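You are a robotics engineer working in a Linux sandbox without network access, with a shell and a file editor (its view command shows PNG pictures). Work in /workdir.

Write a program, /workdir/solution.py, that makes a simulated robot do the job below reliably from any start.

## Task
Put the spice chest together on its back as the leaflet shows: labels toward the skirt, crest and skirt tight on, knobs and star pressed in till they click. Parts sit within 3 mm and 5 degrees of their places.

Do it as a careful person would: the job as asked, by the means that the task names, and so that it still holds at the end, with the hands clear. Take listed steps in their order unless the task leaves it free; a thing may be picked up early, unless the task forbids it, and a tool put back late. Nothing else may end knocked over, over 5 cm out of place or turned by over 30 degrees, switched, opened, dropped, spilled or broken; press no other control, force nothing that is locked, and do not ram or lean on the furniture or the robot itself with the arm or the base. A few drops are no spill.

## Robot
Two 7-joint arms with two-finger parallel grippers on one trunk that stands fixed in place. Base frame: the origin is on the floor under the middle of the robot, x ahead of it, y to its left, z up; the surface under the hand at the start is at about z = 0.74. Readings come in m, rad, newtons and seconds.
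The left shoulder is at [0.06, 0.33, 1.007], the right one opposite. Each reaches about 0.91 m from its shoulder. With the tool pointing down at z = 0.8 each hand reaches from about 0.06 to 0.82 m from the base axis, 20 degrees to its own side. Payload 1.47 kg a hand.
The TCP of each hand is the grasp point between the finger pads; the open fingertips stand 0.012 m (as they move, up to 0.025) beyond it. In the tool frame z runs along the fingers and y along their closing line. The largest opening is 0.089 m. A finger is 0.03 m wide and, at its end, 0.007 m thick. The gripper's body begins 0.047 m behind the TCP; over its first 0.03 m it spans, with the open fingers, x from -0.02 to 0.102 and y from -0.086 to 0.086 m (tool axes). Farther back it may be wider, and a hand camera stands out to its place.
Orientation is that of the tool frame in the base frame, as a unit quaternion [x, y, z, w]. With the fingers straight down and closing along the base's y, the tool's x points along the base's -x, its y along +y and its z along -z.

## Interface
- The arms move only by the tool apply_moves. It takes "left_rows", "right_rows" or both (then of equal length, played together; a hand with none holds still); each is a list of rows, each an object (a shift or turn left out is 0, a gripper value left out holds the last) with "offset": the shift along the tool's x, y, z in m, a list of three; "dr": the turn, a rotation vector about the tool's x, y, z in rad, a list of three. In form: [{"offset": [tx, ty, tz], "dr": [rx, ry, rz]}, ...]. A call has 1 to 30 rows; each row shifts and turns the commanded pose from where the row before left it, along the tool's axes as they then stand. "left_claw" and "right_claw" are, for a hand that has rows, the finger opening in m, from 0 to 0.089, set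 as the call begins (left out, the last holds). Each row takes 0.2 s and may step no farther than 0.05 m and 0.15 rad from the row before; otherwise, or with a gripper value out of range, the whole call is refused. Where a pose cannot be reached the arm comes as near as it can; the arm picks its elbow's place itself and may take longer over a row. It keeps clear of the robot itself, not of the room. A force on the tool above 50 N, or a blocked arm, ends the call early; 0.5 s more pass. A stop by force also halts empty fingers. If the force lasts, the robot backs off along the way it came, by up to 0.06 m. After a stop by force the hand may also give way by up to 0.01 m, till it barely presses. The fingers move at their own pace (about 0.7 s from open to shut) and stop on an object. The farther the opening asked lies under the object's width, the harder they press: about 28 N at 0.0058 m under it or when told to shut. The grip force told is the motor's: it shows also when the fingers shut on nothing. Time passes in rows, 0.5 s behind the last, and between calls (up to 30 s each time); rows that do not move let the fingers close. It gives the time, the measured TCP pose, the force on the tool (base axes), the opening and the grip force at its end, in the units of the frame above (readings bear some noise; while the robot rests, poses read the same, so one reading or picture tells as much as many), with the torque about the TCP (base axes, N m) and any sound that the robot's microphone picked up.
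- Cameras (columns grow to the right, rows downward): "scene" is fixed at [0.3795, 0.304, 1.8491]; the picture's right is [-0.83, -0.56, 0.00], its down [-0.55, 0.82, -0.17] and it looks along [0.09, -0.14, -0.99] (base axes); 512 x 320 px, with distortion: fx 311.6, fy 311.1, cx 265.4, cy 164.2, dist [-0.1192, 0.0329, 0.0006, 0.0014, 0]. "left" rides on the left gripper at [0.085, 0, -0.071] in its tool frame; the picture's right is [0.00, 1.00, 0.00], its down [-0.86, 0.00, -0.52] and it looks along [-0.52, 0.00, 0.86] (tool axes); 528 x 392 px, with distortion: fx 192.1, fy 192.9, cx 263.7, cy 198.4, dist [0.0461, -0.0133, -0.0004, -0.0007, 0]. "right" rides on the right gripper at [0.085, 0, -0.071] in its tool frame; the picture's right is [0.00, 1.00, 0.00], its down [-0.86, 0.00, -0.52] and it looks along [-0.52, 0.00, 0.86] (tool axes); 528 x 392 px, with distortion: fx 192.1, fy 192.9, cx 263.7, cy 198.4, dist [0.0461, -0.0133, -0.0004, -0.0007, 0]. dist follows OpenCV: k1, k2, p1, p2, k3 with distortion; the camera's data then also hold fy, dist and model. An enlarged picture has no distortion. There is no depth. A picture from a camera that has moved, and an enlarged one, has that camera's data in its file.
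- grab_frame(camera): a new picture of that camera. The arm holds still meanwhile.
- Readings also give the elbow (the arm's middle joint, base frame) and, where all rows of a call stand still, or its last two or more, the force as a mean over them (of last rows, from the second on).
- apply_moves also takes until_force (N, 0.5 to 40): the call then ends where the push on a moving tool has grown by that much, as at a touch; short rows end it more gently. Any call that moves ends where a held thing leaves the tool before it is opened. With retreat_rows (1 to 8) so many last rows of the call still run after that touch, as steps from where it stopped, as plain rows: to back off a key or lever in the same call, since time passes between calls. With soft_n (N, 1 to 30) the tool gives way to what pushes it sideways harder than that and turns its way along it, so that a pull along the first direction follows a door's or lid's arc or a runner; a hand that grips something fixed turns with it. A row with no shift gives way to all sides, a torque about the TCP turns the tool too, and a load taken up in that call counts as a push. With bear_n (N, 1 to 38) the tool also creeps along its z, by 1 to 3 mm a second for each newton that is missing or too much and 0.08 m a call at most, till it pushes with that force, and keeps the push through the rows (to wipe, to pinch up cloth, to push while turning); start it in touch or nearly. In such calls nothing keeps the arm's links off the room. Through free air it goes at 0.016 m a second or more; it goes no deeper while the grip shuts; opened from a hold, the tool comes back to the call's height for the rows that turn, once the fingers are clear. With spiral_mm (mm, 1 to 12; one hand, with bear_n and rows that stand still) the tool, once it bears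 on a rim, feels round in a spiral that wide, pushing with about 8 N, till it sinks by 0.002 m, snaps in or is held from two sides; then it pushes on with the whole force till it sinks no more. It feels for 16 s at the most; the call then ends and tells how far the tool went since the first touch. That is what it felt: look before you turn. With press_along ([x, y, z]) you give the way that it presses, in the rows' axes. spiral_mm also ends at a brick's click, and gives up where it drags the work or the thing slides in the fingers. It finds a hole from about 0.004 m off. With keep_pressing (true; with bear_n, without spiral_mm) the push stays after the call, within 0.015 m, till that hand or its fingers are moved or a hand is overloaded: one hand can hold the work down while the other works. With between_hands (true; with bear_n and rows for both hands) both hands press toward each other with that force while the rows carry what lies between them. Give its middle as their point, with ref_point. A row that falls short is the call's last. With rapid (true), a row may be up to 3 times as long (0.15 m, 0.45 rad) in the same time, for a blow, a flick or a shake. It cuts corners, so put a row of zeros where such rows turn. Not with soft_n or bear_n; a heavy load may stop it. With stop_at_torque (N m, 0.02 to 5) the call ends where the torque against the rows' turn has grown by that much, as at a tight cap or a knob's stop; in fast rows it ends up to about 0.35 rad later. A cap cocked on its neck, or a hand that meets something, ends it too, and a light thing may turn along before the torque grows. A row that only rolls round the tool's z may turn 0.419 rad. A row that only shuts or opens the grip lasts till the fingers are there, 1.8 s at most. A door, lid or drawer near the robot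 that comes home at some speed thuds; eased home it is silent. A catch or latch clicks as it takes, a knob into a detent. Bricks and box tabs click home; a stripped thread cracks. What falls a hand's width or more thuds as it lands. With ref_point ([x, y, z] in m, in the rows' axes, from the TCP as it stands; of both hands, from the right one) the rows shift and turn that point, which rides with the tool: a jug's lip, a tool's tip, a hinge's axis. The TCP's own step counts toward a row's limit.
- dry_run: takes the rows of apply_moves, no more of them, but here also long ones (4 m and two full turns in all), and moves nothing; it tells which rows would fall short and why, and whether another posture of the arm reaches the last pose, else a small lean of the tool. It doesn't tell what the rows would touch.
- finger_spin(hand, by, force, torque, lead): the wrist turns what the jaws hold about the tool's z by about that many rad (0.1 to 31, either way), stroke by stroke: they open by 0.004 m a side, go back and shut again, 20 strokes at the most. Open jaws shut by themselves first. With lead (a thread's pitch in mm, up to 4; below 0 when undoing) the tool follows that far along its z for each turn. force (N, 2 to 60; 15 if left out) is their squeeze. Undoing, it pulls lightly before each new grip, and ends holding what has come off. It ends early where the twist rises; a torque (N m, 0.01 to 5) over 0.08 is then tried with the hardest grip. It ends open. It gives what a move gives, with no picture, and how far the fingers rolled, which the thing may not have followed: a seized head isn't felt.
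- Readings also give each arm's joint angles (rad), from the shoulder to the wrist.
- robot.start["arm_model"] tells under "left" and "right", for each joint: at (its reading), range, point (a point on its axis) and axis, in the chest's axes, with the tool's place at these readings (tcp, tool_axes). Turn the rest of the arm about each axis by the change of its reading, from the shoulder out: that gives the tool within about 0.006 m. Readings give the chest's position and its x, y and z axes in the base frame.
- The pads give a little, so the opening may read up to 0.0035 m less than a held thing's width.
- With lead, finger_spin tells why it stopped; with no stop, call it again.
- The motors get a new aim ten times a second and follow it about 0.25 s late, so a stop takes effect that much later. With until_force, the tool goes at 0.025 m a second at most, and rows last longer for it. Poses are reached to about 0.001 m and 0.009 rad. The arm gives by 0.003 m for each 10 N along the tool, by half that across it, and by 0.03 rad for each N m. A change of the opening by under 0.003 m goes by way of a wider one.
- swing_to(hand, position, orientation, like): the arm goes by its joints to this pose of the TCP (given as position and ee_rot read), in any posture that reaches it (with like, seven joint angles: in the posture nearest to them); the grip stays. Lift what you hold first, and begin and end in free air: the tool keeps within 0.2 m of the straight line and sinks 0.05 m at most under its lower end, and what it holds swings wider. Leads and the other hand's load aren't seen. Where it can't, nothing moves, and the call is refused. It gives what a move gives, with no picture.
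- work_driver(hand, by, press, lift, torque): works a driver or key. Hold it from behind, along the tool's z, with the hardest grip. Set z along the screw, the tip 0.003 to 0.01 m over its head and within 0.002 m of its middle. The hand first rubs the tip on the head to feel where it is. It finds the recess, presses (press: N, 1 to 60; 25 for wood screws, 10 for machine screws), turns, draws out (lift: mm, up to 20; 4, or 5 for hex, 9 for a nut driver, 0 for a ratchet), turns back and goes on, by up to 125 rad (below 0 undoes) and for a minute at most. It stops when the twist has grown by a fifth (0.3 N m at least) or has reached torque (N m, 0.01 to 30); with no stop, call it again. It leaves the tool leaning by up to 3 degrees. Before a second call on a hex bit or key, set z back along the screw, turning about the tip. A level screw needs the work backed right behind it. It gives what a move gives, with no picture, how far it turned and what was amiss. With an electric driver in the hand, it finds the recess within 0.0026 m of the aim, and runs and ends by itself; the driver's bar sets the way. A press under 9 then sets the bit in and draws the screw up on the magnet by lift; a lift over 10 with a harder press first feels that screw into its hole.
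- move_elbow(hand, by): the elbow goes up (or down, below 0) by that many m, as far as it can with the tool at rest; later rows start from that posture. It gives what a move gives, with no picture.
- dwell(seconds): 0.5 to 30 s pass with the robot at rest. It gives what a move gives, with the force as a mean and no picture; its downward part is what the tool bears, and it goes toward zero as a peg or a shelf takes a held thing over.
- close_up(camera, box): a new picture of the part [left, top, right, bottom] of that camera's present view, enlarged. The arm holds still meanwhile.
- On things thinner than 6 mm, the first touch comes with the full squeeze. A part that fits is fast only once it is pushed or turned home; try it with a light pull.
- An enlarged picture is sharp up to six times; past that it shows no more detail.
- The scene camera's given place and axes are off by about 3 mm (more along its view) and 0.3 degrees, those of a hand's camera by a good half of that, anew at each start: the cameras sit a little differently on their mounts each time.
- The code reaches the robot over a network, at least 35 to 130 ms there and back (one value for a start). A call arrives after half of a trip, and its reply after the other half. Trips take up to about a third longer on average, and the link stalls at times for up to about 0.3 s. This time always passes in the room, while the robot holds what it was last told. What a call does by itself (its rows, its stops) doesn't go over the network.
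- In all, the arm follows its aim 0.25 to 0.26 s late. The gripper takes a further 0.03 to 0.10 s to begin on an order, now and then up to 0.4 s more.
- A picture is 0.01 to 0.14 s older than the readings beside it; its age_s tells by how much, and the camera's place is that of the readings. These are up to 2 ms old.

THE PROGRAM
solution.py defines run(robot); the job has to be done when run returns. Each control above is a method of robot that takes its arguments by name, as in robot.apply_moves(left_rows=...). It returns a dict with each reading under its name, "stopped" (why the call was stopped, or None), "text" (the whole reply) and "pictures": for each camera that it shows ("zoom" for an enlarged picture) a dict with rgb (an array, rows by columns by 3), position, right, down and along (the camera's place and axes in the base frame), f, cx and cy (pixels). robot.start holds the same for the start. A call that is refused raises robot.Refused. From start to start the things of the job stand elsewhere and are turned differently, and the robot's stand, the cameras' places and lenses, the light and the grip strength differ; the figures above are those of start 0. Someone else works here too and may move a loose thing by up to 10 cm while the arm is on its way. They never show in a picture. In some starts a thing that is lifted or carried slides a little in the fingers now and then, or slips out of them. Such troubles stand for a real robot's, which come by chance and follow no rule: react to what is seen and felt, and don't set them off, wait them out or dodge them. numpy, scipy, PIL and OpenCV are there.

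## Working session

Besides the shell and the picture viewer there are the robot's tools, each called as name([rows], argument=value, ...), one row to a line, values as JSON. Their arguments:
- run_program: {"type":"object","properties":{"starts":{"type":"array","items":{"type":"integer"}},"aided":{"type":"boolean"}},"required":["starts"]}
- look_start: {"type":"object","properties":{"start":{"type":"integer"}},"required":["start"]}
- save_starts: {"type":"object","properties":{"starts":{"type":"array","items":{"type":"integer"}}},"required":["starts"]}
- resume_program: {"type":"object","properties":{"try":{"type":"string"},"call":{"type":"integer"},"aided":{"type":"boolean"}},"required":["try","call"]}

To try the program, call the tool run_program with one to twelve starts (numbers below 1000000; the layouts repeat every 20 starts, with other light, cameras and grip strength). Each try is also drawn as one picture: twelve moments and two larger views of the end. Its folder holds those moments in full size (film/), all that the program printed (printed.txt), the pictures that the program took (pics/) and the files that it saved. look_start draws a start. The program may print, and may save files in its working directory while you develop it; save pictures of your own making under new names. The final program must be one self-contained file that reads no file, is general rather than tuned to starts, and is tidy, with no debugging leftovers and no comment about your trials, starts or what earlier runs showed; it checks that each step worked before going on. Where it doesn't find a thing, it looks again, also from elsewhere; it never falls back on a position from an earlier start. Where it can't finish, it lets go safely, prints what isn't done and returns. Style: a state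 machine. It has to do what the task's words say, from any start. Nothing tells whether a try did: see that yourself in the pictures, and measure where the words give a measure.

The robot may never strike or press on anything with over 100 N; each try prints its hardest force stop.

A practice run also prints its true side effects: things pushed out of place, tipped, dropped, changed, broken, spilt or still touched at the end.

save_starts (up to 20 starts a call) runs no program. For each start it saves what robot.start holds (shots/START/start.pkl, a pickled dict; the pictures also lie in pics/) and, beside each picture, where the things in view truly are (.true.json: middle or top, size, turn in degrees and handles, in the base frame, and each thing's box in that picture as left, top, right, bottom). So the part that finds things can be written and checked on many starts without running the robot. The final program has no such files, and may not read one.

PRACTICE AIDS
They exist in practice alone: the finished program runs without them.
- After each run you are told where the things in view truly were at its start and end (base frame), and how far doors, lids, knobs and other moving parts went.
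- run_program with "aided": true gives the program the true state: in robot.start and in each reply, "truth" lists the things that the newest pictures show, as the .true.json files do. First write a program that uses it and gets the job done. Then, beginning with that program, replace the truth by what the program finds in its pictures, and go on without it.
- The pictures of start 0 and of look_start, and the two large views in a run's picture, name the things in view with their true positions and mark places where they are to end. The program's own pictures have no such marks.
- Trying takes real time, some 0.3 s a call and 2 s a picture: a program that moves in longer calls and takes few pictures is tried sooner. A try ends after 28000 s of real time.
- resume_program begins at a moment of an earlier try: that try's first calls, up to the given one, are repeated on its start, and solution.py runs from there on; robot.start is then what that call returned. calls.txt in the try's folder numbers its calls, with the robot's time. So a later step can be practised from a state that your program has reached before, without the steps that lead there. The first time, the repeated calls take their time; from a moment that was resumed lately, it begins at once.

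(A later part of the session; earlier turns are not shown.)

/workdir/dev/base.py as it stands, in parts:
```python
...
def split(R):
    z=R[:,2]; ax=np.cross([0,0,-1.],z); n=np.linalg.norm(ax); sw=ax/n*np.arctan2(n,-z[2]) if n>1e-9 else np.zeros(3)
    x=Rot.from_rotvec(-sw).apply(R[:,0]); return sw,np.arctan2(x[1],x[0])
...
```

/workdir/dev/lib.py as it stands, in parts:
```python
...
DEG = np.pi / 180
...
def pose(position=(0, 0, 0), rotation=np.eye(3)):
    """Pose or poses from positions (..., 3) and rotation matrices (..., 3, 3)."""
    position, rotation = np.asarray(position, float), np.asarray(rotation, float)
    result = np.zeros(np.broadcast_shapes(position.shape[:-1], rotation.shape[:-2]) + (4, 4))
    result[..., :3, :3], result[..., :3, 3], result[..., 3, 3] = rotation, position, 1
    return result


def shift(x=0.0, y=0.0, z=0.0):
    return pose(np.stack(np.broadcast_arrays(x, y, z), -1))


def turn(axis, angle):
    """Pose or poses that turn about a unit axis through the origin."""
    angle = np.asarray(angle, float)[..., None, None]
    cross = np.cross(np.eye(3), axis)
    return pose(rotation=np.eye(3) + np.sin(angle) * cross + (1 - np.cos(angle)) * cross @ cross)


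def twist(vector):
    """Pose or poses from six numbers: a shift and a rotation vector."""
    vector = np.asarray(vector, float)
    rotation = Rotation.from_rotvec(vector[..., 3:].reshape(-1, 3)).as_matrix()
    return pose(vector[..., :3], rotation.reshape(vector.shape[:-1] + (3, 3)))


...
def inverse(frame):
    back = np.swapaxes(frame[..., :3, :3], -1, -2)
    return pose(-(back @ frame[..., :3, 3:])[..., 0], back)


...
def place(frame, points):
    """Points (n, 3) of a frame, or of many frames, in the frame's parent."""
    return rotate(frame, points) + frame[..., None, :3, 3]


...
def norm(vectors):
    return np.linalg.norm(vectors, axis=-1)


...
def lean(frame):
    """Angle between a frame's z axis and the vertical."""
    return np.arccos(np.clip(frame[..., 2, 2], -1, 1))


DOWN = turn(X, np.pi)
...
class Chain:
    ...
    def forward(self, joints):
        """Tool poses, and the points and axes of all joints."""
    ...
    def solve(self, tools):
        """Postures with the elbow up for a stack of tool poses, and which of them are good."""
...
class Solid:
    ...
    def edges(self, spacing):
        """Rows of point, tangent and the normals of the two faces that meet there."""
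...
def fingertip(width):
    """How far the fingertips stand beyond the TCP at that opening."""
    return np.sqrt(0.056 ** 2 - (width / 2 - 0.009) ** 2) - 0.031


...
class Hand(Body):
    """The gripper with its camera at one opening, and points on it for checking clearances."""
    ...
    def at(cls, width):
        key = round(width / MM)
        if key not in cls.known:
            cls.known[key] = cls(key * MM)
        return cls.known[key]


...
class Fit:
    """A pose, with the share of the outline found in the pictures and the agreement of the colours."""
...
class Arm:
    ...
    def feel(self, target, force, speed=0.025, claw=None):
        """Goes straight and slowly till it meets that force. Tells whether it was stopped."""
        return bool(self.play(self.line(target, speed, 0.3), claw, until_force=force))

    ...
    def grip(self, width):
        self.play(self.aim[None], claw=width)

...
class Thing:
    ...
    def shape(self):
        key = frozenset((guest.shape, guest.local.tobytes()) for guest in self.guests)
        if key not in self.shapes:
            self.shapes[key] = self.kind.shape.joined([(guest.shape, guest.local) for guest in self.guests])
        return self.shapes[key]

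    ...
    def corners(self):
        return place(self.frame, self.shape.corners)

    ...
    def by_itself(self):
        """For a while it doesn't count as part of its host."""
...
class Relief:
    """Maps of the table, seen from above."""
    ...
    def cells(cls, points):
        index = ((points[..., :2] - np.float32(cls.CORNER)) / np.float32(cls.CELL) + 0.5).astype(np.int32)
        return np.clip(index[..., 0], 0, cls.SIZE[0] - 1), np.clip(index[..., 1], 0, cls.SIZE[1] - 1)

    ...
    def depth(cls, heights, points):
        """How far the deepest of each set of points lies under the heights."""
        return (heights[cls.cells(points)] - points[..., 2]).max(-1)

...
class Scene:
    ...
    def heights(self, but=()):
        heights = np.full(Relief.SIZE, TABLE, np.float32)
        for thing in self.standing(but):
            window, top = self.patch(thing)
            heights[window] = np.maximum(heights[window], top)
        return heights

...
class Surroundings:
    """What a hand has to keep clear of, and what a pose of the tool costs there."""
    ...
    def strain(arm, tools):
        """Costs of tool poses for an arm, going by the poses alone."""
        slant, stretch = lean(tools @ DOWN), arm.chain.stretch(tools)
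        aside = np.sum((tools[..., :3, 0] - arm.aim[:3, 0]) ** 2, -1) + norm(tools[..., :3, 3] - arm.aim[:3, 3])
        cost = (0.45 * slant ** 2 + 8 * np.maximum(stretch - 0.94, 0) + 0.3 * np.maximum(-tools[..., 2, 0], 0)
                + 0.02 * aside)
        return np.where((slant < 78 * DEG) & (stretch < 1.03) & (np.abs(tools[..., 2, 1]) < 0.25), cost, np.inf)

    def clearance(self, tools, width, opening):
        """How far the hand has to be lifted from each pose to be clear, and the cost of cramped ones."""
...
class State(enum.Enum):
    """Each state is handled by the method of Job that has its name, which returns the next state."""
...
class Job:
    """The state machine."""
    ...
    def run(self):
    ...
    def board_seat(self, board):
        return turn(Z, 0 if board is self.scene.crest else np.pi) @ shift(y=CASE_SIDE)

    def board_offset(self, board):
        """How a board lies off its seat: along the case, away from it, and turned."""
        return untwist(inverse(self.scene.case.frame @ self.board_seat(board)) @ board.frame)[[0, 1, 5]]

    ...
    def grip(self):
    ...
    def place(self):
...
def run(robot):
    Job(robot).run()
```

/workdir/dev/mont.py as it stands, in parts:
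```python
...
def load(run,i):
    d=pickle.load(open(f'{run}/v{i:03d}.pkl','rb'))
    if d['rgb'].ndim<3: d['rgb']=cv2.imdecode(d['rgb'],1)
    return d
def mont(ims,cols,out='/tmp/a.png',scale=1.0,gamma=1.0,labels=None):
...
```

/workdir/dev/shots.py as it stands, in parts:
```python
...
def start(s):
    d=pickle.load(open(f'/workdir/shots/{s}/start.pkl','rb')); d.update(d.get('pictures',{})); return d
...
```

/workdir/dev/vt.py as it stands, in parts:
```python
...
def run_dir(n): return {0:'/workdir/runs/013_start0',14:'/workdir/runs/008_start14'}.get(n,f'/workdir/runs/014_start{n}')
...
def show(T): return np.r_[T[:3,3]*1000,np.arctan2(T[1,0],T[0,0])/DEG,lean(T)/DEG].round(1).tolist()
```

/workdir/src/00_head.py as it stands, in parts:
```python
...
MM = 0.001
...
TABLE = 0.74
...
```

```bash
cd /workdir && sed -n 261,510p src/80_job*
```

```text
            return self.lost(part, 'it is not where it was')
        if not self.plan():
            return self.note('there is no way to move it as it lies', State.CHOOSE)
        return State.GRIP if self.in_position(arm) else self.look_again(State.APPROACH)

    def grip(self):
        part, stance, arm = self.part, self.stance, self.stance.arm
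        above = arm.reachable(raised(stance.tool, self.over_the_top() + 5 * MM))[0]
        blocked = arm.feel([above, stance.tool], 5, claw=stance.opening)
        if not blocked or arm.tool[2, 3] < stance.tool[2, 3] + 2 * MM:
            arm.grip(0)
        if not arm.feels(stance.grip.width):
            self.planner.shunned[stance.grip, arm] = self.planner.shunned.get((stance.grip, arm), 0) + 0.2
            arm.grip(stance.opening)
            raise Setback('the fingers met something on the way' if blocked else 'the fingers did not close on it')
        miss = (inverse(stance.tool) @ arm.tool)[:3, 3] * (1, 0, 1)
        upward = stance.spot.frame[:3, 2] if part.host else Z
        self.done.discard(part)
        arm.take(part, Grip(stance.grip.tool @ pose(miss), stance.grip.width))
        self.case_moves += part is self.scene.case
        arm.glide(pose(0.022 * upward) @ arm.aim, 0.04)
        return State.CARRY

    def see_hold(self, arm):
        """Checks that the part is still held, and notes how it sits in the fingers."""
        if not arm.feels(arm.hold.width):
            raise Setback('it is no longer held as it was')
        fit = self.scene.fit_in_hand(self.part, arm.look(self.part.corners + np.array([[[-0.01]], [[0.01]]])), arm.tool)
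        if fit.good:
            arm.take(self.part, Grip(inverse(fit.frame) @ arm.tool, arm.hold.width))

    def carry(self):
        arm = self.holder
        if not self.plan():
            raise Setback('there is no way to put it down')
        self.pilot.travel(arm, self.hover())
        self.see_hold(arm)
        host = self.stance.spot.host
        if host and not self.scene.confirm(host.root, [arm.look()]):
            return self.lost(host.root, f'the {host.root.name} is not where it was')
        if not self.plan():
            raise Setback('there is no way to put it down')
        return State.PLACE if self.in_position(arm) else self.look_again(State.CARRY)

    def place(self):
        part, stance, arm, spot = self.part, self.stance, self.stance.arm, self.stance.spot
        self.rig.sounds.clear()
        if spot.depth:
            self.insert(arm, stance)
        else:
            arm.feel([raised(stance.tool, 0.015), raised(stance.tool, -1.5 * MM)], 4)
            if arm.tool[2, 3] > stance.tool[2, 3] + 8 * MM:
                raise Setback('it met something on the way down')
        arm.grip(stance.opening)
        arm.take(None, None)
        part.put(spot.frame @ stance.twin)
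        arm.rise(self.over_the_top() - stance.lift + 0.03)
        return State.CHECK

    def insert(self, arm, stance):
        """Lowers the held part into its host, as far as the fingers can go with it."""
        spot = stance.spot
        axes, snug = spot.frame[:3, :3], self.part in self.scene.dividers

        def height():
            return arm.tool[2, 3] - stance.tool[2, 3]

        if arm.feel([raised(stance.tool, spot.depth + 12 * MM), raised(stance.tool, spot.depth + 1.5 * MM)], 5):
            raise Setback('it met something above its place')
        if snug:
            arm.rock(axes, 2.2 * MM, 7 * MM)
            arm.feel(raised(stance.tool, spot.depth - 12 * MM), 5, 0.012)
            self.see_entry(arm, stance)
        end = raised(stance.tool, stance.lift - (0 if stance.lift else 1 * MM))
        for size in (1.5 * MM, 2.5 * MM, None):
            arm.feel(end, 5, 0.025 if spot.depth > PEG else 0.008)
            if height() < stance.lift + 3 * MM:
                break
            if size is None:
                raise Setback('it does not go in')
            arm.aim = raised(stance.tool, height())
            arm.rock(axes, size, 3 * MM)
        if not snug:
            self.see_entry(arm, stance)

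    def see_entry(self, arm, stance):
        """Makes sure that the host is still there and that the part is going into it straight."""
        view = arm.look()
        root = stance.spot.host.root
        fit = self.scene.refit(root, [view])
        if not (fit and fit.good) or apart(fit.frame, root.frame)[0] > 6 * MM:
            raise Setback(f'the {root.name} is not under it')
        fit = self.scene.fit_in_hand(self.part, view, arm.tool)
        if fit.good and self.part in self.scene.dividers and lean(fit.frame) > 4.5 * DEG:
            raise Setback('one end is caught on the rim')

    def check(self):
        scene, part, arm, spot = self.scene, self.part, self.stance.arm, self.stance.spot
        view = arm.look()
        if not spot.depth:
            if spot.host:
                scene.confirm(spot.host, [view])
            return State.CHOOSE if scene.identify(part, [view]) else self.lost(part, 'it did not stay where it was put')
        part.put(spot.local @ self.stance.twin, spot.host)
        if not scene.confirm(part.root, [view]):
            return self.lost(part.root, f'the {part.root.name} is not where it was')
        proud = self.proud(part, [view])
        if proud is None:
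            return self.lost(part, 'it is not in its place')
        if spot not in self.goals:
            return State.CHOOSE
        if proud > 3 * MM or (part in scene.pegs and not self.clicked):
            return State.PRESS
        self.done.add(part)
        return State.CHOOSE

    def proud(self, part, views):
        """How far a part stands above its seat; None if it isn't in it, or is turned in it."""
        with part.by_itself():
            fit = self.scene.refit(part, views, slack=SEATED)
        if not (fit and fit.good):
            return None
        offset = untwist(inverse(part.frame) @ fit.frame)
        turned = abs(offset[5]) > 4 * DEG and part not in self.scene.knobs
        return None if norm(offset[:2]) > 3.5 * MM or turned else offset[2]

    @property
    def clicked(self):
        return bool(self.rig.sounds) and self.rig.sounds[-1] != 'pop'

    def press(self):
        scene, part = self.scene, self.part
        tilts = np.radians(either_way(0, 15, 30, 45))
        touches = product(shift(z=part.kind.shape.corners[:, 2].max()), round_the_clock(12), DOWN,
                          turn(Y, tilts) @ shift(x=14 * MM * np.sign(tilts), z=-fingertip(0)))
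        ways = part.frame @ shift(z=np.array([0.005, 0.03])) @ touches[:, None]
        arm, way = Surroundings(scene).best_way(self.rig.arms, ways)
        touch = inverse(part.frame) @ raised(way[0], -0.005)
        self.pilot.travel(arm, way[1], 0)
        if not scene.confirm(part.root, [arm.look()]):
            return self.lost(part.root, f'the {part.root.name} is not where it was')
        arm.feel(raised(part.frame @ touch, 0.012), 3)
        for force in (5, 9, 9):
            arm.feel(raised(part.frame @ touch, -0.022), force, 0.012)
            if self.clicked or part not in scene.pegs:
                break
        arm.rise(part.frame[2, 3] + touch[2, 3] + 0.04 - arm.aim[2, 3])
        self.stance.arm = arm
        if part in scene.pegs and not self.clicked:
            return self.note('it did not click', State.CHECK)
        return self.look_again(State.CHECK)

    def push(self):
        scene, board = self.scene, self.part

        def ways():
            along, gap, _ = self.board_offset(board)
            behind = board.shape.corners[:, 1].max() + 16 * MM + np.array([gap + 7 * MM, gap + 7 * MM, -2 * MM])
            points = shift(along * np.array([1, 1, 0.5]), behind, fingertip(0) + np.array([0.045, 3.5 * MM, 3.5 * MM]))
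            return scene.case.frame @ self.board_seat(board) @ points @ (turn(Z, [[np.pi / 2], [-np.pi / 2]]) @ DOWN)

        arm, way = Surroundings(scene, [board]).best_way(self.rig.arms, ways())
        self.pilot.travel(arm, way[0], 0)
        if state := self.see_board(arm):
            return state
        if not self.lined_up(board):
            return self.note('it no longer lies before its place', State.CHOOSE)
        way = min(ways(), key=lambda other: apart(other[0], way[0])[1])
        if arm.feel(way[:2], 5) and arm.tool[2, 3] > way[1, 2, 3] + 3 * MM:
            raise Setback('the fingers met something behind it')
        arm.feel(way[2], 14)
        back = pose(8 * MM * unit(way[1, :3, 3] - way[2, :3, 3])) @ arm.aim
        arm.glide([back, raised(back, 0.07)], 0.06)
        board.put(scene.case.frame @ self.board_seat(board))
        if state := self.see_board(arm):
            return state
        along, gap, angle = self.board_offset(board)
        if abs(along) > 2.5 * MM or gap > 1.5 * MM or abs(angle) > 1.5 * DEG:
            return self.note('it is not tight on', State.CHOOSE)
        self.done.add(board)
        return State.CHOOSE

    def see_board(self, arm):
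        """Looks at the case and the board. Returns the next state if one of them is gone."""
        view = arm.look()
        for thing in self.part, self.scene.case:
            if not self.scene.confirm(thing, [view]):
                return self.lost(thing, f'the {thing.name} is not where it was')
        return None

    # The end

    def inspect(self):
        scene = self.scene
        if not self.squared_up:
            self.squared_up = True
            self.done -= set(scene.boards)
            return State.CHOOSE
        views = self.pilot.look_round(scene.case.middle, 0.22)
        for thing in scene.case, *scene.boards:
            if not scene.confirm(thing, views):
                return self.lost(thing, f'the {thing.name} is not where it was')
        for self.part in scene.boards:
            if self.board_offset(self.part)[1] > 1.5 * MM:
                self.done.discard(self.part)
                return self.note('it is no longer tight on', State.CHOOSE)
        for self.part in scene.pegs:
            if self.proud(self.part, views) is None:
                self.squared_up = False
                return self.lost(self.part, 'it is no longer in its place')
        return State.STOP

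    def recover(self):
        arm = self.holder
        if arm and arm.width < arm.hold.width - 5 * MM:
            arm.take(None, None)
            arm.grip(Arm.WIDEST / 2)
            return self.lost(self.part, 'it has slipped out of the fingers')
        for arm in self.rig.arms:
            if arm.tool[2, 3] < TABLE + 0.15:
                arm.rise(0.05)
        if self.holder:
            return State.CARRY
        if self.part is None or self.part.frame is None:
            return State.SURVEY
        self.focus = self.part.middle
        return State.SEARCH

    def stop(self):
        with contextlib.suppress(Setback, self.rig.robot.Refused):
            if arm := self.holder:
                if self.take_on(arm.load, [], must_stop=True):
                    self.pilot.travel(arm, self.hover())
                arm.feel(raised(arm.aim, -0.25), 4)
                arm.grip(arm.width + GRIP_ROOM)
                arm.take(None, None)
        for arm in self.rig.arms:
            with contextlib.suppress(Setback, self.rig.robot.Refused):
                self.pilot.park(arm)
        undone = [part.name for step in self.steps for part in step if part not in self.done]
        print('Not done: ' + ', '.join(undone) if undone else 'The spice chest is put together.')


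def run(robot):
    Job(robot).run()
```

```bash
cd /workdir && for f in build.py dbg.py tail.py vt.py d1.py d3.py shots.py mont.py; do echo "## $f"; cat dev/$f; done; ls /tmp/*.pkl; ls runs/014_start1 | head -30
```

```text
## build.py
"""build.py [extra files...]: concatenates src/*.py (and dev extras) into solution.py; lib() imports them"""
import glob,sys,types
def text(extra=()):
    return ''.join(open(f).read() for f in sorted(glob.glob('/workdir/src/*.py')))+''.join('\n'+open('/workdir/dev/'+f).read() for f in extra)
if __name__=='__main__':
    open('/workdir/solution.py','w').write(text(sys.argv[1:])); open('/workdir/dev/lib.py','w').write(text())
## dbg.py
# ---- development instrumentation (not part of the final program)
import pickle as _pk, time as _tm
_LOG=open('log.txt','w'); _T0=_tm.time(); _N=[0,0.0,0]
def log(*a): print(f'[{_N[1]:6.1f} c{_N[2]}]',*[np.round(x*1.0,2).tolist() if isinstance(x,(np.ndarray,float,np.floating)) else x for x in a],file=_LOG,flush=True)
_call=Rig.call
def _logged(self,control,**k):
    r=_call(self,control,**k); _N[1]=r['time']; _N[2]+=1
    extra=[l for l in r['text'].split('\n') if l.strip() and not l.startswith(('time','left_','right_','chest','left joints','right joints'))]
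    if r['stopped'] or extra:
        h='left' if 'left_rows' in k or k.get('hand')=='left' else 'right'
        log('   reply',control,r['stopped'],[e[:150] for e in extra if not r['stopped'] or r['stopped'] not in e],'F',r[h+'_ft_force'],'T',r[h+'_torque'],'w',r[h+'_grip_width'])
    return r
Rig.call=_logged
_view=Arm.view
def _saved(self,picture):
    v=_view(self,picture); _N[0]+=1; _N[2]+=1; v.id=_N[0]
    d=dict(picture); d['rgb']=cv2.imencode('.png',picture['rgb'])[1]; d['cam']=self.side; d['truth']=_TRUTH[0]; d['time']=_N[1]; d['lens']=(self.lens.error,self.lens.table)
    d['state']={a.side+k:x for a in self.rig.arms for k,x in (('_grip_width',a.width),('_position',a.tool[:3,3]),('_ee_rot',Rotation.from_matrix(a.tool[:3,:3]).as_quat()))}
    _pk.dump(d,open(f'v{_N[0]:03d}.pkl','wb')); return v
Arm.view=_saved
class _Spy:
    """records the truth of aided runs beside the views"""
    def __init__(s,r): s._r=r; s.start=r.start; s.Refused=r.Refused; _pk.dump({k:v for k,v in r.start.items()},open('start.pkl','wb'))
    def __getattr__(s,n):
        f=getattr(s._r,n)
        def g(**k):
            r=f(**k)
            if 'truth' in r and r.get('pictures'): _TRUTH[0]=r['truth']
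            return r
        return g
_TRUTH=[None]
## tail.py
_run=run
def run(robot):
    import traceback
    try: _run(_Spy(robot))
    except Exception: log('CRASH',traceback.format_exc()); print('CRASH, see log')
    log('cpu',_tm.process_time(),'wall',_tm.time()-_T0)
## vt.py
from lib import *
import pickle,time,glob,cv2
from mont import load,mont
from shots import start,truth,div
HB={}
def hand_body(w):
    k=round(w,3)
    if k not in HB: HB[k]=Body(finger_solids(k)+palm_solids())
    return HB[k]
def views_of(run,ids,lens):
    V=[]
    for i in ids:
        d=load(run,i); s=d['state']; rb=[(hand_body(s[h+'_grip_width']),pose(s[h+'_position'],Rotation.from_quat(s[h+'_ee_rot']).as_matrix())) for h in ('left','right')]
        v=View(d,lens[d['cam']]); v.hands=rb; v.truth=d.get('truth'); v.id=i; v.cam=d['cam']; V.append(v)
    return V
def draw(im,view,shape,frame,others=(),col=(255,0,0),k=1):
    p=Sight(view,list(others)).edge_profiles(shape,frame,.002)
    if p is None: return im
    uv,ins=view.project(p[1])
    for (u,v),o in zip(uv,p[5]): cv2.circle(im,(int((u*k+(k-1)/2)*16),int((v*k+(k-1)/2)*16)),14,col if o else (0,255,255),-1,cv2.LINE_AA,4)
    return im
def big(view,k=1,gamma=0.7):
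    im=(255*(view.rgb/255.)**gamma).astype(np.uint8)
    return cv2.resize(im,None,fx=k,fy=k,interpolation=cv2.INTER_CUBIC)
PAINT=np.array([(90,140,190),(20,20,20),(220,160,80),(255,0,0),(255,255,0),(0,200,0),(0,0,255),(255,240,200),(120,60,20),(255,255,255),(255,0,255)],np.uint8)
def classes(view):
    a=AGREEMENT[view.bins()][...,:-1]; c=a.argmax(-1); c[a.max(-1)<0.2]=len(PAINT)-1; return PAINT[c]
def learn(lens,V):
    for h in lens:
        for tol in (0.15,0.08,0.05):
            lens[h].table=np.median(np.concatenate([v.table_tones(lens[h].table,tol) for v in V if v.cam==h]),0)
CREST=[(0,55.5),(5,55),(10,53.7),(20,49),(40,35),(50,29),(60,25),(68,24),(80,26.3),(102.6,31.2)]
SKIRT=[(0,32.7),(5,31.3),(15,24.5),(20,22),(27,21),(40,22.3),(60,26.5),(80,32),(92,34.3),(102.6,35)]
def true_pose(t):
    n=t['name']; T=shift(t['centre'][0],t['centre'][1],TABLE)@turn(Z,t['yaw']*DEG)
    if 'divider' in n: T=raised(T,.008)
    if 'crest' in n: T=T@shift(y=-.0228)
    if 'skirt' in n: T=T@shift(y=-.0125)
    return T

def run_dir(n): return {0:'/workdir/runs/013_start0',14:'/workdir/runs/008_start14'}.get(n,f'/workdir/runs/014_start{n}')
def survey(run):
    import os
    lens={'left':Lens(),'right':Lens()}; V=views_of(run,range(1,11),lens)
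    f=run+'/lens.pkl'
    if os.path.exists(f):
        for h,(e,t) in pickle.load(open(f,'rb')).items(): lens[h].error,lens[h].table=e,t
    else:
        for h in lens: calibrate(lens[h],[v for v in V if v.cam==h])
        pickle.dump({h:(l.error,l.table) for h,l in lens.items()},open(f,'wb'))
    return V,lens
def show(T): return np.r_[T[:3,3]*1000,np.arctan2(T[1,0],T[0,0])/DEG,lean(T)/DEG].round(1).tolist()
## d1.py
from vt import *
import sys
verbose=len(sys.argv)>2
for n in map(int,sys.argv[1].split(',')):
    V,lens=survey(run_dir(n)); t0=time.process_time(); S=Scene(); S.map_table(V)
    T={(t['name'],tuple(t['centre'])):t for v in V for t in (v.truth or truth(n))}.values()
    lost=[t for t in S.things if t.host is None]; out=[]
    for _,g in itertools.groupby(lost,lambda t:t.shape):
        g=list(g); t1=time.process_time(); S.hunt(g,V)
        key=g[0].name.split()[0]; errs=[]
        for th in g:
            if th.frame is None: errs.append('LOST'); continue
            F=th.frame if key!='rack' else S.long.frame
            c=[t for t in T if {'rack':'long'}.get(key,key) in t['name']]
            if not c: errs.append(show(F)); continue
            mid=F[:3,3] if key!='knob' else th.middle
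            t=min(c,key=lambda t:norm(true_pose(t)[:2,3]-mid[:2])); P=true_pose(t)
            sym=S.long.kind.symmetry if key=='rack' else th.kind.symmetry
            dy=wrap(sym*(np.arctan2(F[1,0],F[0,0])-t['yaw']*DEG))/sym/DEG
            errs.append((round(norm(P[:2,3]-mid[:2])*1000,1),round(dy) if key!='knob' else (round(lean(F)/DEG),t['tilt'])))
        bad=any(e=='LOST' or (isinstance(e,tuple) and (3<e[0]<(30 if key=='knob' else 1e9) or (abs(e[1])>3 if key!='knob' else abs(e[1][0]-e[1][1])>10))) for e in errs)
        if verbose or bad or sum(f.good for f in S.last)!=len(g): print(n,key,errs,[(round(float(f.outline),2),round(float(f.colour),2)) for f in S.last],round(time.process_time()-t1,1))
    S.map_table(V); print(n,'cpu',round(time.process_time()-t0,1))
    pickle.dump({'frames':[t.local for t in S.things],'bare':S.bare,'unknown':S.unknown},open(f'/tmp/scene{n}.pkl','wb'))
## d3.py
from vt import *
def scene_of(n):
    V,lens=survey(run_dir(n)); S=Scene(); d=pickle.load(open(f'/tmp/scene{n}.pkl','rb'))
    for t,f in zip(S.things,d['frames']): t.local=f
    S.map_table(V); return S,V
if __name__=='__main__':
  ims=[]
  for n,what,xy in ((3,'star',(.385,-.03)),(10,'knob',(.31,-.145)),(8,'knob',(.455,-.118)),(5,'knob',(.735,.143)),(5,'knob',None),(4,'knob',None)):
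    S,V=scene_of(n); th=S.star if what=='star' else S.knobs[0]
    if xy is None: xy=th.frame[:2,3]
    th.put(None); sights=S.sights(th,V)
    P=S.likely_places(th,sights,EVERYWHERE,40); d=norm(P[:,:2]-xy); print(n,what,'rank',d.argmin(),'of',len(P),d.min().round(3),P[d.argmin()].round(3))
    f=S.fit_at(th,sights,P[d.argmin()] if d.min()<.03 else np.r_[xy,TABLE]); print(show(f.frame),f.outline,f.colour)
    cl=S.clearest(sights,th.shape,f.frame)
    for k in range(3):
        if k>=len(cl): ims+= [np.zeros((200,200,3),np.uint8)]*2; continue
        v=cl[k].view; u,w=v.project(f.frame[None,:3,3])[0][0].astype(int)
        for im in draw(big(v,4),v,th.shape,f.frame,k=4),cv2.resize(classes(v),None,fx=4,fy=4,interpolation=0):
            ims.append(np.pad(im,((100,100),(100,100),(0,0)))[4*w:4*w+200,4*u:4*u+200])
  mont(ims,12,scale=.8)
## shots.py
from vis0 import *
import json
def start(s):
    d=pickle.load(open(f'/workdir/shots/{s}/start.pkl','rb')); d.update(d.get('pictures',{})); return d
def truth(s):
    th={}
    for c in ['scene','left','right']:
        for t in json.load(open(f'/workdir/shots/{s}/pics/000_{c}.true.json'))['things']: th[(t['name'],tuple(t['centre']))]=t
    return list(th.values())
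def div(s):
    c=[t for t in truth(s) if t['name'].startswith('long')][0]['centre']; return np.array([c[0],c[1],0])
def tri(rays):
    A=sum(np.eye(3)-np.outer(d,d)/(d@d) for p,d in rays); b=sum((np.eye(3)-np.outer(d,d)/(d@d))@p for p,d in rays); return np.linalg.solve(A,b)
## mont.py
import sys,pickle,cv2,numpy as np
def load(run,i):
    d=pickle.load(open(f'{run}/v{i:03d}.pkl','rb'))
    if d['rgb'].ndim<3: d['rgb']=cv2.imdecode(d['rgb'],1)
    return d
def mont(ims,cols,out='/tmp/a.png',scale=1.0,gamma=1.0,labels=None):
    H=max(i.shape[0] for i in ims);W=max(i.shape[1] for i in ims);o=[]
    for k,im in enumerate(ims):
        c=np.zeros((H,W,3),np.uint8);c[:im.shape[0],:im.shape[1]]=(255*(im/255.)**gamma).astype(np.uint8)
        c=cv2.resize(c,None,fx=scale,fy=scale,interpolation=cv2.INTER_CUBIC if scale>1 else cv2.INTER_AREA)
        if labels: cv2.putText(c,str(labels[k]),(4,16),0,0.5,(255,255,0),1)
        o.append(c)
    while len(o)%cols:o.append(o[0]*0)
    cv2.imwrite(out,np.vstack([np.hstack(o[i:i+cols]) for i in range(0,len(o),cols)])[:,:,::-1])
if __name__=='__main__':
    run=sys.argv[1];ids=[int(a) for a in sys.argv[2].split(',')]
    mont([load(run,i)['rgb'] for i in ids],int(sys.argv[3]),sys.argv[6] if len(sys.argv)>6 else '/tmp/a.png',float(sys.argv[4]),float(sys.argv[5]),ids)
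/tmp/scene0.pkl
/tmp/scene1.pkl
/tmp/scene10.pkl
/tmp/scene14.pkl
/tmp/scene2.pkl
/tmp/scene3.pkl
/tmp/scene4.pkl
/tmp/scene5.pkl
/tmp/scene6.pkl
/tmp/scene7.pkl
/tmp/scene8.pkl
/tmp/scene9.pkl
calls.txt
film
film.png
lens.pkl
log.txt
pics
printed.txt
solution.py
start.pkl
v001.pkl
v002.pkl
v003.pkl
v004.pkl
v005.pkl
v006.pkl
v007.pkl
v008.pkl
v009.pkl
v010.pkl
```

```bash
cd /workdir && python dev/build.py && cat > dev/mock.py <<'EOF'
"""oracle mock: python mock.py 0,1,2 [v]"""
import os; os.environ['OMP_NUM_THREADS']='1'
from vt import *
import lib,sys,traceback
V=len(sys.argv)>2
class Refused(Exception): pass
class Fake:
    Refused=Refused
    def __init__(s,n):
        f=run_dir(n)+'/start.pkl'
        s.start=pickle.load(open(f if os.path.exists(f) else f'/workdir/shots/{n}/start.pkl','rb')); s.state={k:v for k,v in s.start.items() if k.startswith(('left_','right_'))}
        s.t=0; s.calls=0; s.pics=0; s.job=None; s.warn=[]
    def tool(s,h): return pose(s.state[h+'_position'],Rotation.from_quat(s.state[h+'_ee_rot']).as_matrix())
    def set(s,h,T): s.state[h+'_position']=T[:3,3].tolist(); s.state[h+'_ee_rot']=Rotation.from_matrix(T[:3,:3]).as_quat().tolist()
    def reply(s,text=''): s.calls+=1; s.t+=.1; return {**s.state,'stopped':None,'text':text,'time':s.t}
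    def check(s,h,path,what):
        J=s.job; arm=getattr(J.rig,h)
        good=arm.chain.solve(path[-1:])[1]
        if not good.all(): s.warn.append(f'{s.now} {what} {h} unreachable {show(path[-1]@DOWN)}')
        if J.scene.bare is None or s.now in('PLACE','PRESS','PUSH'): return
        but=[J.part] if s.now=='GRIP' and J.part else []
        with (J.part.by_itself() if but and not J.part.held else contextlib.nullcontext()): H=J.scene.heights(but)
        hd=Hand.at(s.state[h+'_grip_width']); pts=np.r_[hd.finger_points,hd.palm_points]
        if arm.load and s.now!='GRIP': pts=np.r_[pts,place(inverse(arm.hold.tool),arm.load.shape.edges[:,0])]
        d=Relief.depth(H,place(path,pts))[1:].max(initial=-1); u=Relief.depth(J.scene.unknown,place(path,pts))[1:].max(initial=-1)
        if d>0.0005 or u>0.0005: s.warn.append(f'{s.now} {J.part and J.part.name} {what} {h} hits {d*1000:.1f} unknown {u*1000:.1f}')
    def apply_moves(s,**k):
        h='left' if 'left_rows' in k else 'right'; T=s.tool(h); P=[T]; text=''
        for r in k[h+'_rows']:
            if norm(np.array(r['offset']))>.05 or norm(np.array(r['dr']))>.15: raise RuntimeError('row too long')
            T=T@twist(np.r_[r['offset'],r['dr']]); P.append(T); s.t+=max(.2,norm(np.array(r['offset']))/.025 if 'until_force' in k else 0)
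        s.t+=.5
        if h+'_claw' in k:
            c=k[h+'_claw']; s.state[h+'_grip_width']=s.job.stance.grip.width if c==0 and s.now=='GRIP' else c; s.t+=.4*(len(P)==2)
        s.check(h,np.array(P),'rows'); s.set(h,T)
        if s.now=='PRESS': text='heard: snap'
        return s.reply(text)
    def swing_to(s,hand,position,orientation,like):
        arm=getattr(s.job.rig,hand); q0=arm.chain.solve(s.tool(hand)[None])[0][0]; q1=np.array(like)
        s.check(hand,arm.chain.forward(np.linspace(q0,q1,20))[0],'swing'); s.t+=1.2+np.abs(q1-q0).max()/.9
        s.set(hand,pose(position,Rotation.from_quat(orientation).as_matrix())); return s.reply()
    def pic(s,h):
        p=dict(s.start['pictures'][h]); F=s.tool(h)@getattr(s.job.rig,h).mount
        p['position'],p['right'],p['down'],p['along']=F[:3,3],F[:3,0],F[:3,1],F[:3,2]; s.pics+=1; s.t+=.8; return p
    def grab_frame(s,camera): return {'pictures':{camera:s.pic(camera)}}
    def close_up(s,camera,box): return {'pictures':{'zoom':s.pic(camera)}}
def trial(n):
    d=pickle.load(open(f'/tmp/scene{n}.pkl','rb')); R=Fake(n); J=R.job=Job(R); S=J.scene
    def map_table(views): S.bare,S.unknown=d['bare'],d['unknown']
    def review(views,region=None):
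        if not J.surveys:
            for t,f in zip(S.things,d['frames']):
                t.local=f
                if f is None: print('  missing',t.name); J.done.add(t); S.knobs.remove(t); S.pegs.remove(t)
        elif J.part and J.part.frame is None: raise RuntimeError('lost')
    S.map_table,S.review=map_table,review
    S.confirm=S.identify=lambda t,v: True
    S.refit=lambda t,v,frame=None,slack=None: Fit(t.frame,1,1)
    S.fit_in_hand=lambda t,v,tool: Fit(t.frame,1,1)
    lib.calibrate=lambda *a: True
    moves=[]; cpu=collections.Counter()
    for st in State:
        def wrapper(f=getattr(J,st.name.lower()),st=st):
            R.now=st.name; t0=time.process_time()
            if st is State.PLACE:
                c=J.stance; moves.append(f"{J.part.name.split()[0]}{'' if c.spot in J.goals else '*'}:{c.arm.side[0]}{round(lean(c.tool@DOWN)/DEG) or ''}"+(f"^{c.lift*1000:.0f}" if c.lift else ''))
            if st is State.GRIP: c=J.stance; moves.append(f"<{round(lean(c.tool@DOWN)/DEG) or ''}"+(f"/{c.spot.cost:.1f}" if c.spot.cost else '')+'>')
            try: return f()
            finally:
                dt=time.process_time()-t0; cpu[st.name]+=dt
                if V and (dt>1 or sys.argv[2]=='vv'): print('   ',st.name,J.part and J.part.name,round(dt,1))
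        setattr(J,st.name.lower(),wrapper)
    try: J.run()
    except Exception: traceback.print_exc(limit=-4)
    print(n,'time',round(R.t),'calls',R.calls,'pics',R.pics,'cpu',{k:round(v) for k,v in cpu.items() if v>2}); print('  ',' '.join(moves).replace('> ','>').replace('<>',''))
    for w in R.warn[:6]: print('   !',w)
    if len(R.warn)>6: print('   ! ...',len(R.warn))
    return J
if __name__=='__main__':
    for n in map(int,sys.argv[1].split(',')): trial(n)
EOF
cd dev && timeout 550 python mock.py 14 vv 2>&1 | tail -40
```

```text
    PLACE knob 0.1
    CHECK knob 0.0
    PRESS knob 0.7
    CHECK knob 0.0
    CHOOSE knob 0.1
    APPROACH knob 0.4
    GRIP knob 0.1
    CARRY knob 0.3
    PLACE knob 0.1
    CHECK knob 0.0
    PRESS knob 0.9
    CHECK knob 0.0
    CHOOSE knob 0.4
    APPROACH knob 0.5
    GRIP knob 0.1
    CARRY knob 0.5
    PLACE knob 0.1
    CHECK knob 0.0
    PRESS knob 1.6
    CHECK knob 0.0
    CHOOSE knob 0.2
    APPROACH knob 0.3
    GRIP knob 0.1
    CARRY knob 0.4
    PLACE knob 0.1
    CHECK knob 0.0
    PRESS knob 1.4
    CHECK knob 0.0
    CHOOSE None 0.0
    INSPECT None 0.0
    CHOOSE skirt 0.0
    PUSH skirt 0.6
    CHOOSE crest 0.0
    PUSH crest 0.6
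    CHOOSE None 0.0
    INSPECT knob 0.3
The spice chest is put together.
    STOP knob 0.1
14 time 730 calls 322 pics 131 cpu {'CHOOSE': 7, 'APPROACH': 7, 'CARRY': 7, 'PUSH': 2, 'PRESS': 6}
   case:l long:l short:l short:l crest:l skirt:l <30>red:l30^8 brown:l^1 <15>yellow:r15^4 <30>cream:r30^20 blue:r^13 <45>green*:r45 green:l^13 star:l knob:l <15>knob:r15 knob:l <15>knob:r15 <15>knob:r15^2 knob:l
```

```bash
cd /workdir/dev && (timeout 570 python mock.py 0,1,2,3,4,5 > /tmp/m1.txt 2>&1 & timeout 570 python mock.py 6,7,8,9,10 > /tmp/m2.txt 2>&1; wait; cat /tmp/m1.txt /tmp/m2.txt | cut -c1-420 | uniq -c | cut -c5-)
```

```text
  1 The spice chest is put together.
  1 0 time 689 calls 307 pics 129 cpu {'SURVEY': 3, 'CHOOSE': 21, 'APPROACH': 23, 'GRIP': 2, 'CARRY': 23, 'PLACE': 3, 'PRESS': 6}
  1    case:l long:l short:l short:l crest:l skirt:l red:l^0 <15>blue:l15^16 <15/0.4>cream:l15^16 brown:r^1 <15>yellow:r15^16 <45>green:r45^22 star:l knob:l <15>knob:l15 knob:l knob:l knob:l <2>knob*:r63 <57>knob:l15^2
  1 The spice chest is put together.
  1 1 time 697 calls 310 pics 129 cpu {'SURVEY': 3, 'CHOOSE': 6, 'APPROACH': 7, 'CARRY': 8, 'PLACE': 2, 'PRESS': 5}
  1    <15>red*:l15 case:l <15>long:l15 short:l short:l crest:l skirt:l red:l^1 blue:l^0 <15>green:l15^4 brown:l^0 <30>cream:l30^20 <15>yellow:l15^16 star:l knob:l <30>knob:l30^3 <15>knob:l15 <30>knob:r30^3 <30>knob:r30^3 knob:l
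 15 skirt: no hand gets there
  1 Not done: skirt, red drawer, yellow drawer, green drawer, blue drawer, cream drawer, brown drawer, star, knob, knob, knob, knob, knob, knob
  1 2 time 350 calls 131 pics 69 cpu {'CHOOSE': 2, 'SEARCH': 6}
  1    case:l long:l short:l short:l crest:l skirt:l
  1 The spice chest is put together.
  1 3 time 673 calls 300 pics 126 cpu {'CHOOSE': 6, 'APPROACH': 6, 'CARRY': 7, 'PLACE': 2, 'PRESS': 5}
  1    case:l long:l short:l short:l skirt:l crest:l green:l^1 blue:l^0 <15>red:r15^4 cream:r^1 <30>yellow:r30^20 brown:r^12 star:l knob:l <15>knob:r15 knob:r <15>knob:r15 <15>knob:l15 <15>knob:l15
 15 knob: there is no way to move it
  1 Not done: knob
  1 4 time 706 calls 305 pics 144 cpu {'CHOOSE': 24, 'APPROACH': 7, 'CARRY': 7, 'PLACE': 2, 'PRESS': 5, 'SEARCH': 6}
  1    green*:l case:l long:l short:l short:l skirt:l crest:l <15>blue:l15^4 <15>brown:r15^4 green:l^1 red:r^0 <30>cream:r30^20 <15>yellow:r15^16 </0.8>star:l knob:l knob:l knob:l knob:r <30>knob:r30^3
  1 The spice chest is put together.
  1 5 time 740 calls 337 pics 138 cpu {'SURVEY': 2, 'CHOOSE': 23, 'APPROACH': 37, 'GRIP': 2, 'CARRY': 28, 'PLACE': 2, 'PRESS': 5}
  1    case:l <15>long:l15 short:l short:l crest:l skirt:l <15>green:l15^4 blue:l^0 brown:l^1 <30>yellow:l30^8 <45/0.4>cream*:r45 cream:l^13 <45/0.6>red*:r45 red:l^13 star:l knob:l knob:l <2>knob*:l63 <57>knob:l15^2 <30>knob:l30^3 <15>knob:l15 knob:l
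  1    ! APPROACH knob swing left hits 12.1 unknown 2.5
```

```bash
cd /workdir/dev && (timeout 200 python -u mock.py 6,7 > /tmp/m1.txt 2>&1 & timeout 200 python -u mock.py 8,9,10 > /tmp/m2.txt 2>&1; wait; cat /tmp/m1.txt /tmp/m2.txt | cut -c1-420 | uniq -c | cut -c5-)
```

```text
  1 The spice chest is put together.
  1 6 time 675 calls 302 pics 131 cpu {'SURVEY': 2, 'CHOOSE': 7, 'APPROACH': 8, 'CARRY': 8, 'PLACE': 2, 'PRESS': 5}
  1    long:l short:l short:l red*:l crest:l skirt:l green:l^1 blue:l^1 red:l^1 <15>brown:l15^16 <15>yellow*:r15 yellow:l^1 <15>cream:l15^16 <15>star:l15^0 <15>knob:l15 knob:l knob:l <30>knob:l30^3 <57>knob:l15^2 knob:l
 15 skirt: no hand gets there
  1 Not done: crest, skirt, red drawer, yellow drawer, green drawer, blue drawer, cream drawer, brown drawer, star, knob, knob, knob, knob, knob, knob
  1 7 time 334 calls 128 pics 64 cpu {'CHOOSE': 3, 'APPROACH': 2, 'CARRY': 3, 'SEARCH': 7}
  1    red*:r case:l long:l short:l short:l skirt:l
 15 long divider: there is no way to move it
  1 Not done: long divider, short divider, short divider, crest, skirt, red drawer, yellow drawer, green drawer, blue drawer, cream drawer, brown drawer, star, knob, knob, knob, knob, knob, knob
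  1 8 time 283 calls 121 pics 57 cpu {'CHOOSE': 12, 'APPROACH': 3, 'CARRY': 3, 'SEARCH': 7}
  1    knob*:l knob*:r <15>knob*:l15 case:l
 15 skirt: there is no way to move it
  1 Not done: skirt, red drawer, yellow drawer, green drawer, blue drawer, cream drawer, brown drawer, star, knob, knob, knob, knob, knob, knob
  1 9 time 314 calls 103 pics 63 cpu {'CHOOSE': 5, 'SEARCH': 5}
  1    case:l <15>long:l15 short:l short:l crest:l
  1 knob: the plan keeps changing
```

```bash
cd /workdir/dev && cat >> vt.py <<'EOF'

def plan_view(S,marks=()):
    """top view: x up, y left"""
    H=S.heights(); im=np.full(H.shape+(3,),40,np.uint8); im[S.bare]=(110,130,150)
    im[...,0]=np.where(S.unknown>TABLE+.01,np.clip(60+(S.unknown-TABLE)*600,0,255),im[...,0])
    m=H>TABLE; im[m]=cv2.applyColorMap(np.uint8(np.clip((H-TABLE)/.09*255,0,255)),cv2.COLORMAP_JET)[m][:,::-1]
    for sh in ((.06,.33),(.06,-.33)):
        r,c=Relief.cells(np.array(sh)); cv2.circle(im,(int(c),int(r)),360,(255,255,255),1)
    for p in marks:
        r,c=Relief.cells(np.array(p)); cv2.circle(im,(int(c),int(r)),3,(255,0,255),-1)
    return np.ascontiguousarray(im[60:500,130:790][::-1,::-1])
EOF
cat > m8.py <<'EOF'
from mock import *
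Job.PATIENCE=0
ims=[]
for n in 2,7,9,8:
    J=trial(n); S=J.scene; ims.append(plan_view(S)); print('case',show(S.case.frame),'skirt',show(S.skirt.frame),'long',show(S.long.frame))
    if n in (2,7):
        board=S.skirt; along,gap,_=J.board_offset(board)
        behind = board.shape.corners[:, 1].max() + 16 * MM + np.array([gap + 7 * MM, gap + 7 * MM, -2 * MM])
        points = shift(along * np.array([1, 1, 0.5]), behind, fingertip(0) + np.array([0.045, 3.5 * MM, 3.5 * MM]))
        W=S.case.frame @ J.board_seat(board) @ points @ (turn(Z, [[np.pi / 2], [-np.pi / 2]]) @ DOWN)
        U=Surroundings(S,[board]); print(U.clearance(W,0,0),U.strain(J.rig.left,W),J.rig.left.chain.solve(W.reshape(-1,4,4)))
mont(ims,2)
EOF
timeout 500 python -u m8.py
```

```text
skirt: no hand gets there
Not done: skirt, red drawer, yellow drawer, green drawer, blue drawer, cream drawer, brown drawer, star, knob, knob, knob, knob, knob, knob
2 time 221 calls 91 pics 41 cpu {'CHOOSE': 2}
   case:l long:l short:l short:l crest:l skirt:l
case [508.0, 264.0, 740.0, -15.0, 0.0] skirt [479.3, 156.8, 740.0, 165.0, 0.0] long [508.0, 264.0, 746.0, 165.0, 0.0]
(array([[0.        , 0.01453879, 0.        ],
       [0.        , 0.01453879, 0.        ]]), array([[0.  , 0.12, 0.  ],
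       [0.  , 0.12, 0.  ]])) [[0.08317565 0.08366104 0.08300389]
 [0.01764348 0.01812888 0.01747172]] (array([[ 5.15603013e-01,  2.31147274e-01, -4.50319233e-06,
         2.25390023e+00,  2.01739887e-05,  6.56269776e-01,
        -1.31667372e+00],
       [ 5.15605499e-01,  3.30054888e-01, -8.99033543e-06,
         2.26564339e+00,  9.59897434e-06,  5.45619007e-01,
        -1.31666406e+00],
       [ 3.98063049e-01,  3.03994204e-01, -8.97968298e-06,
         2.30690325e+00,  6.36976195e-06,  5.30419817e-01,
        -1.43420468e+00],
       [ 5.15742239e-01,  2.30887038e-01, -1.60532157e-06,
         2.25427411e+00,  1.93894094e-05,  6.56156409e-01,
         1.82506159e+00],
       [ 5.15743048e-01,  3.29819226e-01, -4.53736059e-06,
         2.26601859e+00,  7.16919581e-06,  5.45479747e-01,
         1.82507243e+00],
       [ 3.98178730e-01,  3.03741899e-01, -5.27600592e-06,
         2.30730018e+00,  4.46852017e-06,  5.30275494e-01,
         1.70750882e+00]]), array([ True,  True,  True,  True,  True,  True]))
skirt: no hand gets there
Not done: crest, skirt, red drawer, yellow drawer, green drawer, blue drawer, cream drawer, brown drawer, star, knob, knob, knob, knob, knob, knob
7 time 215 calls 86 pics 36 cpu {'CHOOSE': 2, 'CARRY': 2}
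   red*:r case:l long:l short:l short:l skirt:l
case [604.0, 120.0, 740.0, -0.0, 0.0] skirt [604.0, 9.0, 740.0, 180.0, 0.0] long [604.0, 120.0, 746.0, -0.0, 0.0]
(array([[0.      , 0.020905, 0.      ],
       [0.      , 0.020905, 0.      ]]), array([[0.  , 0.12, 0.  ],
       [0.  , 0.12, 0.  ]])) [[0.07954393 0.07991281 0.07908053]
 [0.02812092 0.0284898  0.02765753]] (array([[ 6.08630674e-01,  8.37346124e-01,  3.42109383e-05,
         1.26915461e+00,  1.26372786e-04,  1.03510174e+00,
        -9.62055086e-01],
       [ 6.08629364e-01,  8.99849329e-01,  3.79540698e-05,
         1.28373119e+00,  1.24712023e-04,  9.58021957e-01,
        -9.62055510e-01],
       [ 5.37304314e-01,  7.90440049e-01,  3.67143470e-05,
         1.48034776e+00,  1.22377690e-04,  8.70814653e-01,
        -1.03340441e+00],
       [ 6.08310871e-01,  8.37744923e-01,  3.09953311e-05,
         1.26845390e+00,  1.29594934e-04,  1.03540418e+00,
         2.17921406e+00],
       [ 6.08310240e-01,  9.00232311e-01,  3.37957491e-05,
         1.28303896e+00,  1.29151322e-04,  9.58331733e-01,
         2.17921297e+00],
       [ 5.36983013e-01,  7.90813016e-01,  3.12231702e-05,
         1.47968149e+00,  1.27922467e-04,  8.71108511e-01,
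         2.10785959e+00]]), array([ True,  True,  True,  True,  True,  True]))
skirt: there is no way to move it
Not done: skirt, red drawer, yellow drawer, green drawer, blue drawer, cream drawer, brown drawer, star, knob, knob, knob, knob, knob, knob
9 time 198 calls 75 pics 35 cpu {}
   case:l <15>long:l15 short:l short:l crest:l
case [620.0, 232.0, 740.0, -0.0, 0.0] skirt [413.7, 490.3, 739.9, -85.6, 0.0] long [620.0, 232.0, 746.0, -0.0, 0.0]
long divider: there is no way to move it
Not done: long divider, short divider, short divider, crest, skirt, red drawer, yellow drawer, green drawer, blue drawer, cream drawer, brown drawer, star, knob, knob, knob, knob, knob, knob
8 time 155 calls 66 pics 29 cpu {'CHOOSE': 3, 'APPROACH': 2, 'CARRY': 3}
   knob*:l knob*:r <15>knob*:l15 case:l
case [572.0, 136.0, 740.0, -0.0, 0.0] skirt [526.4, 430.8, 739.8, -85.1, 0.0] long [804.6, 384.6, 747.9, -90.1, 0.0]
```

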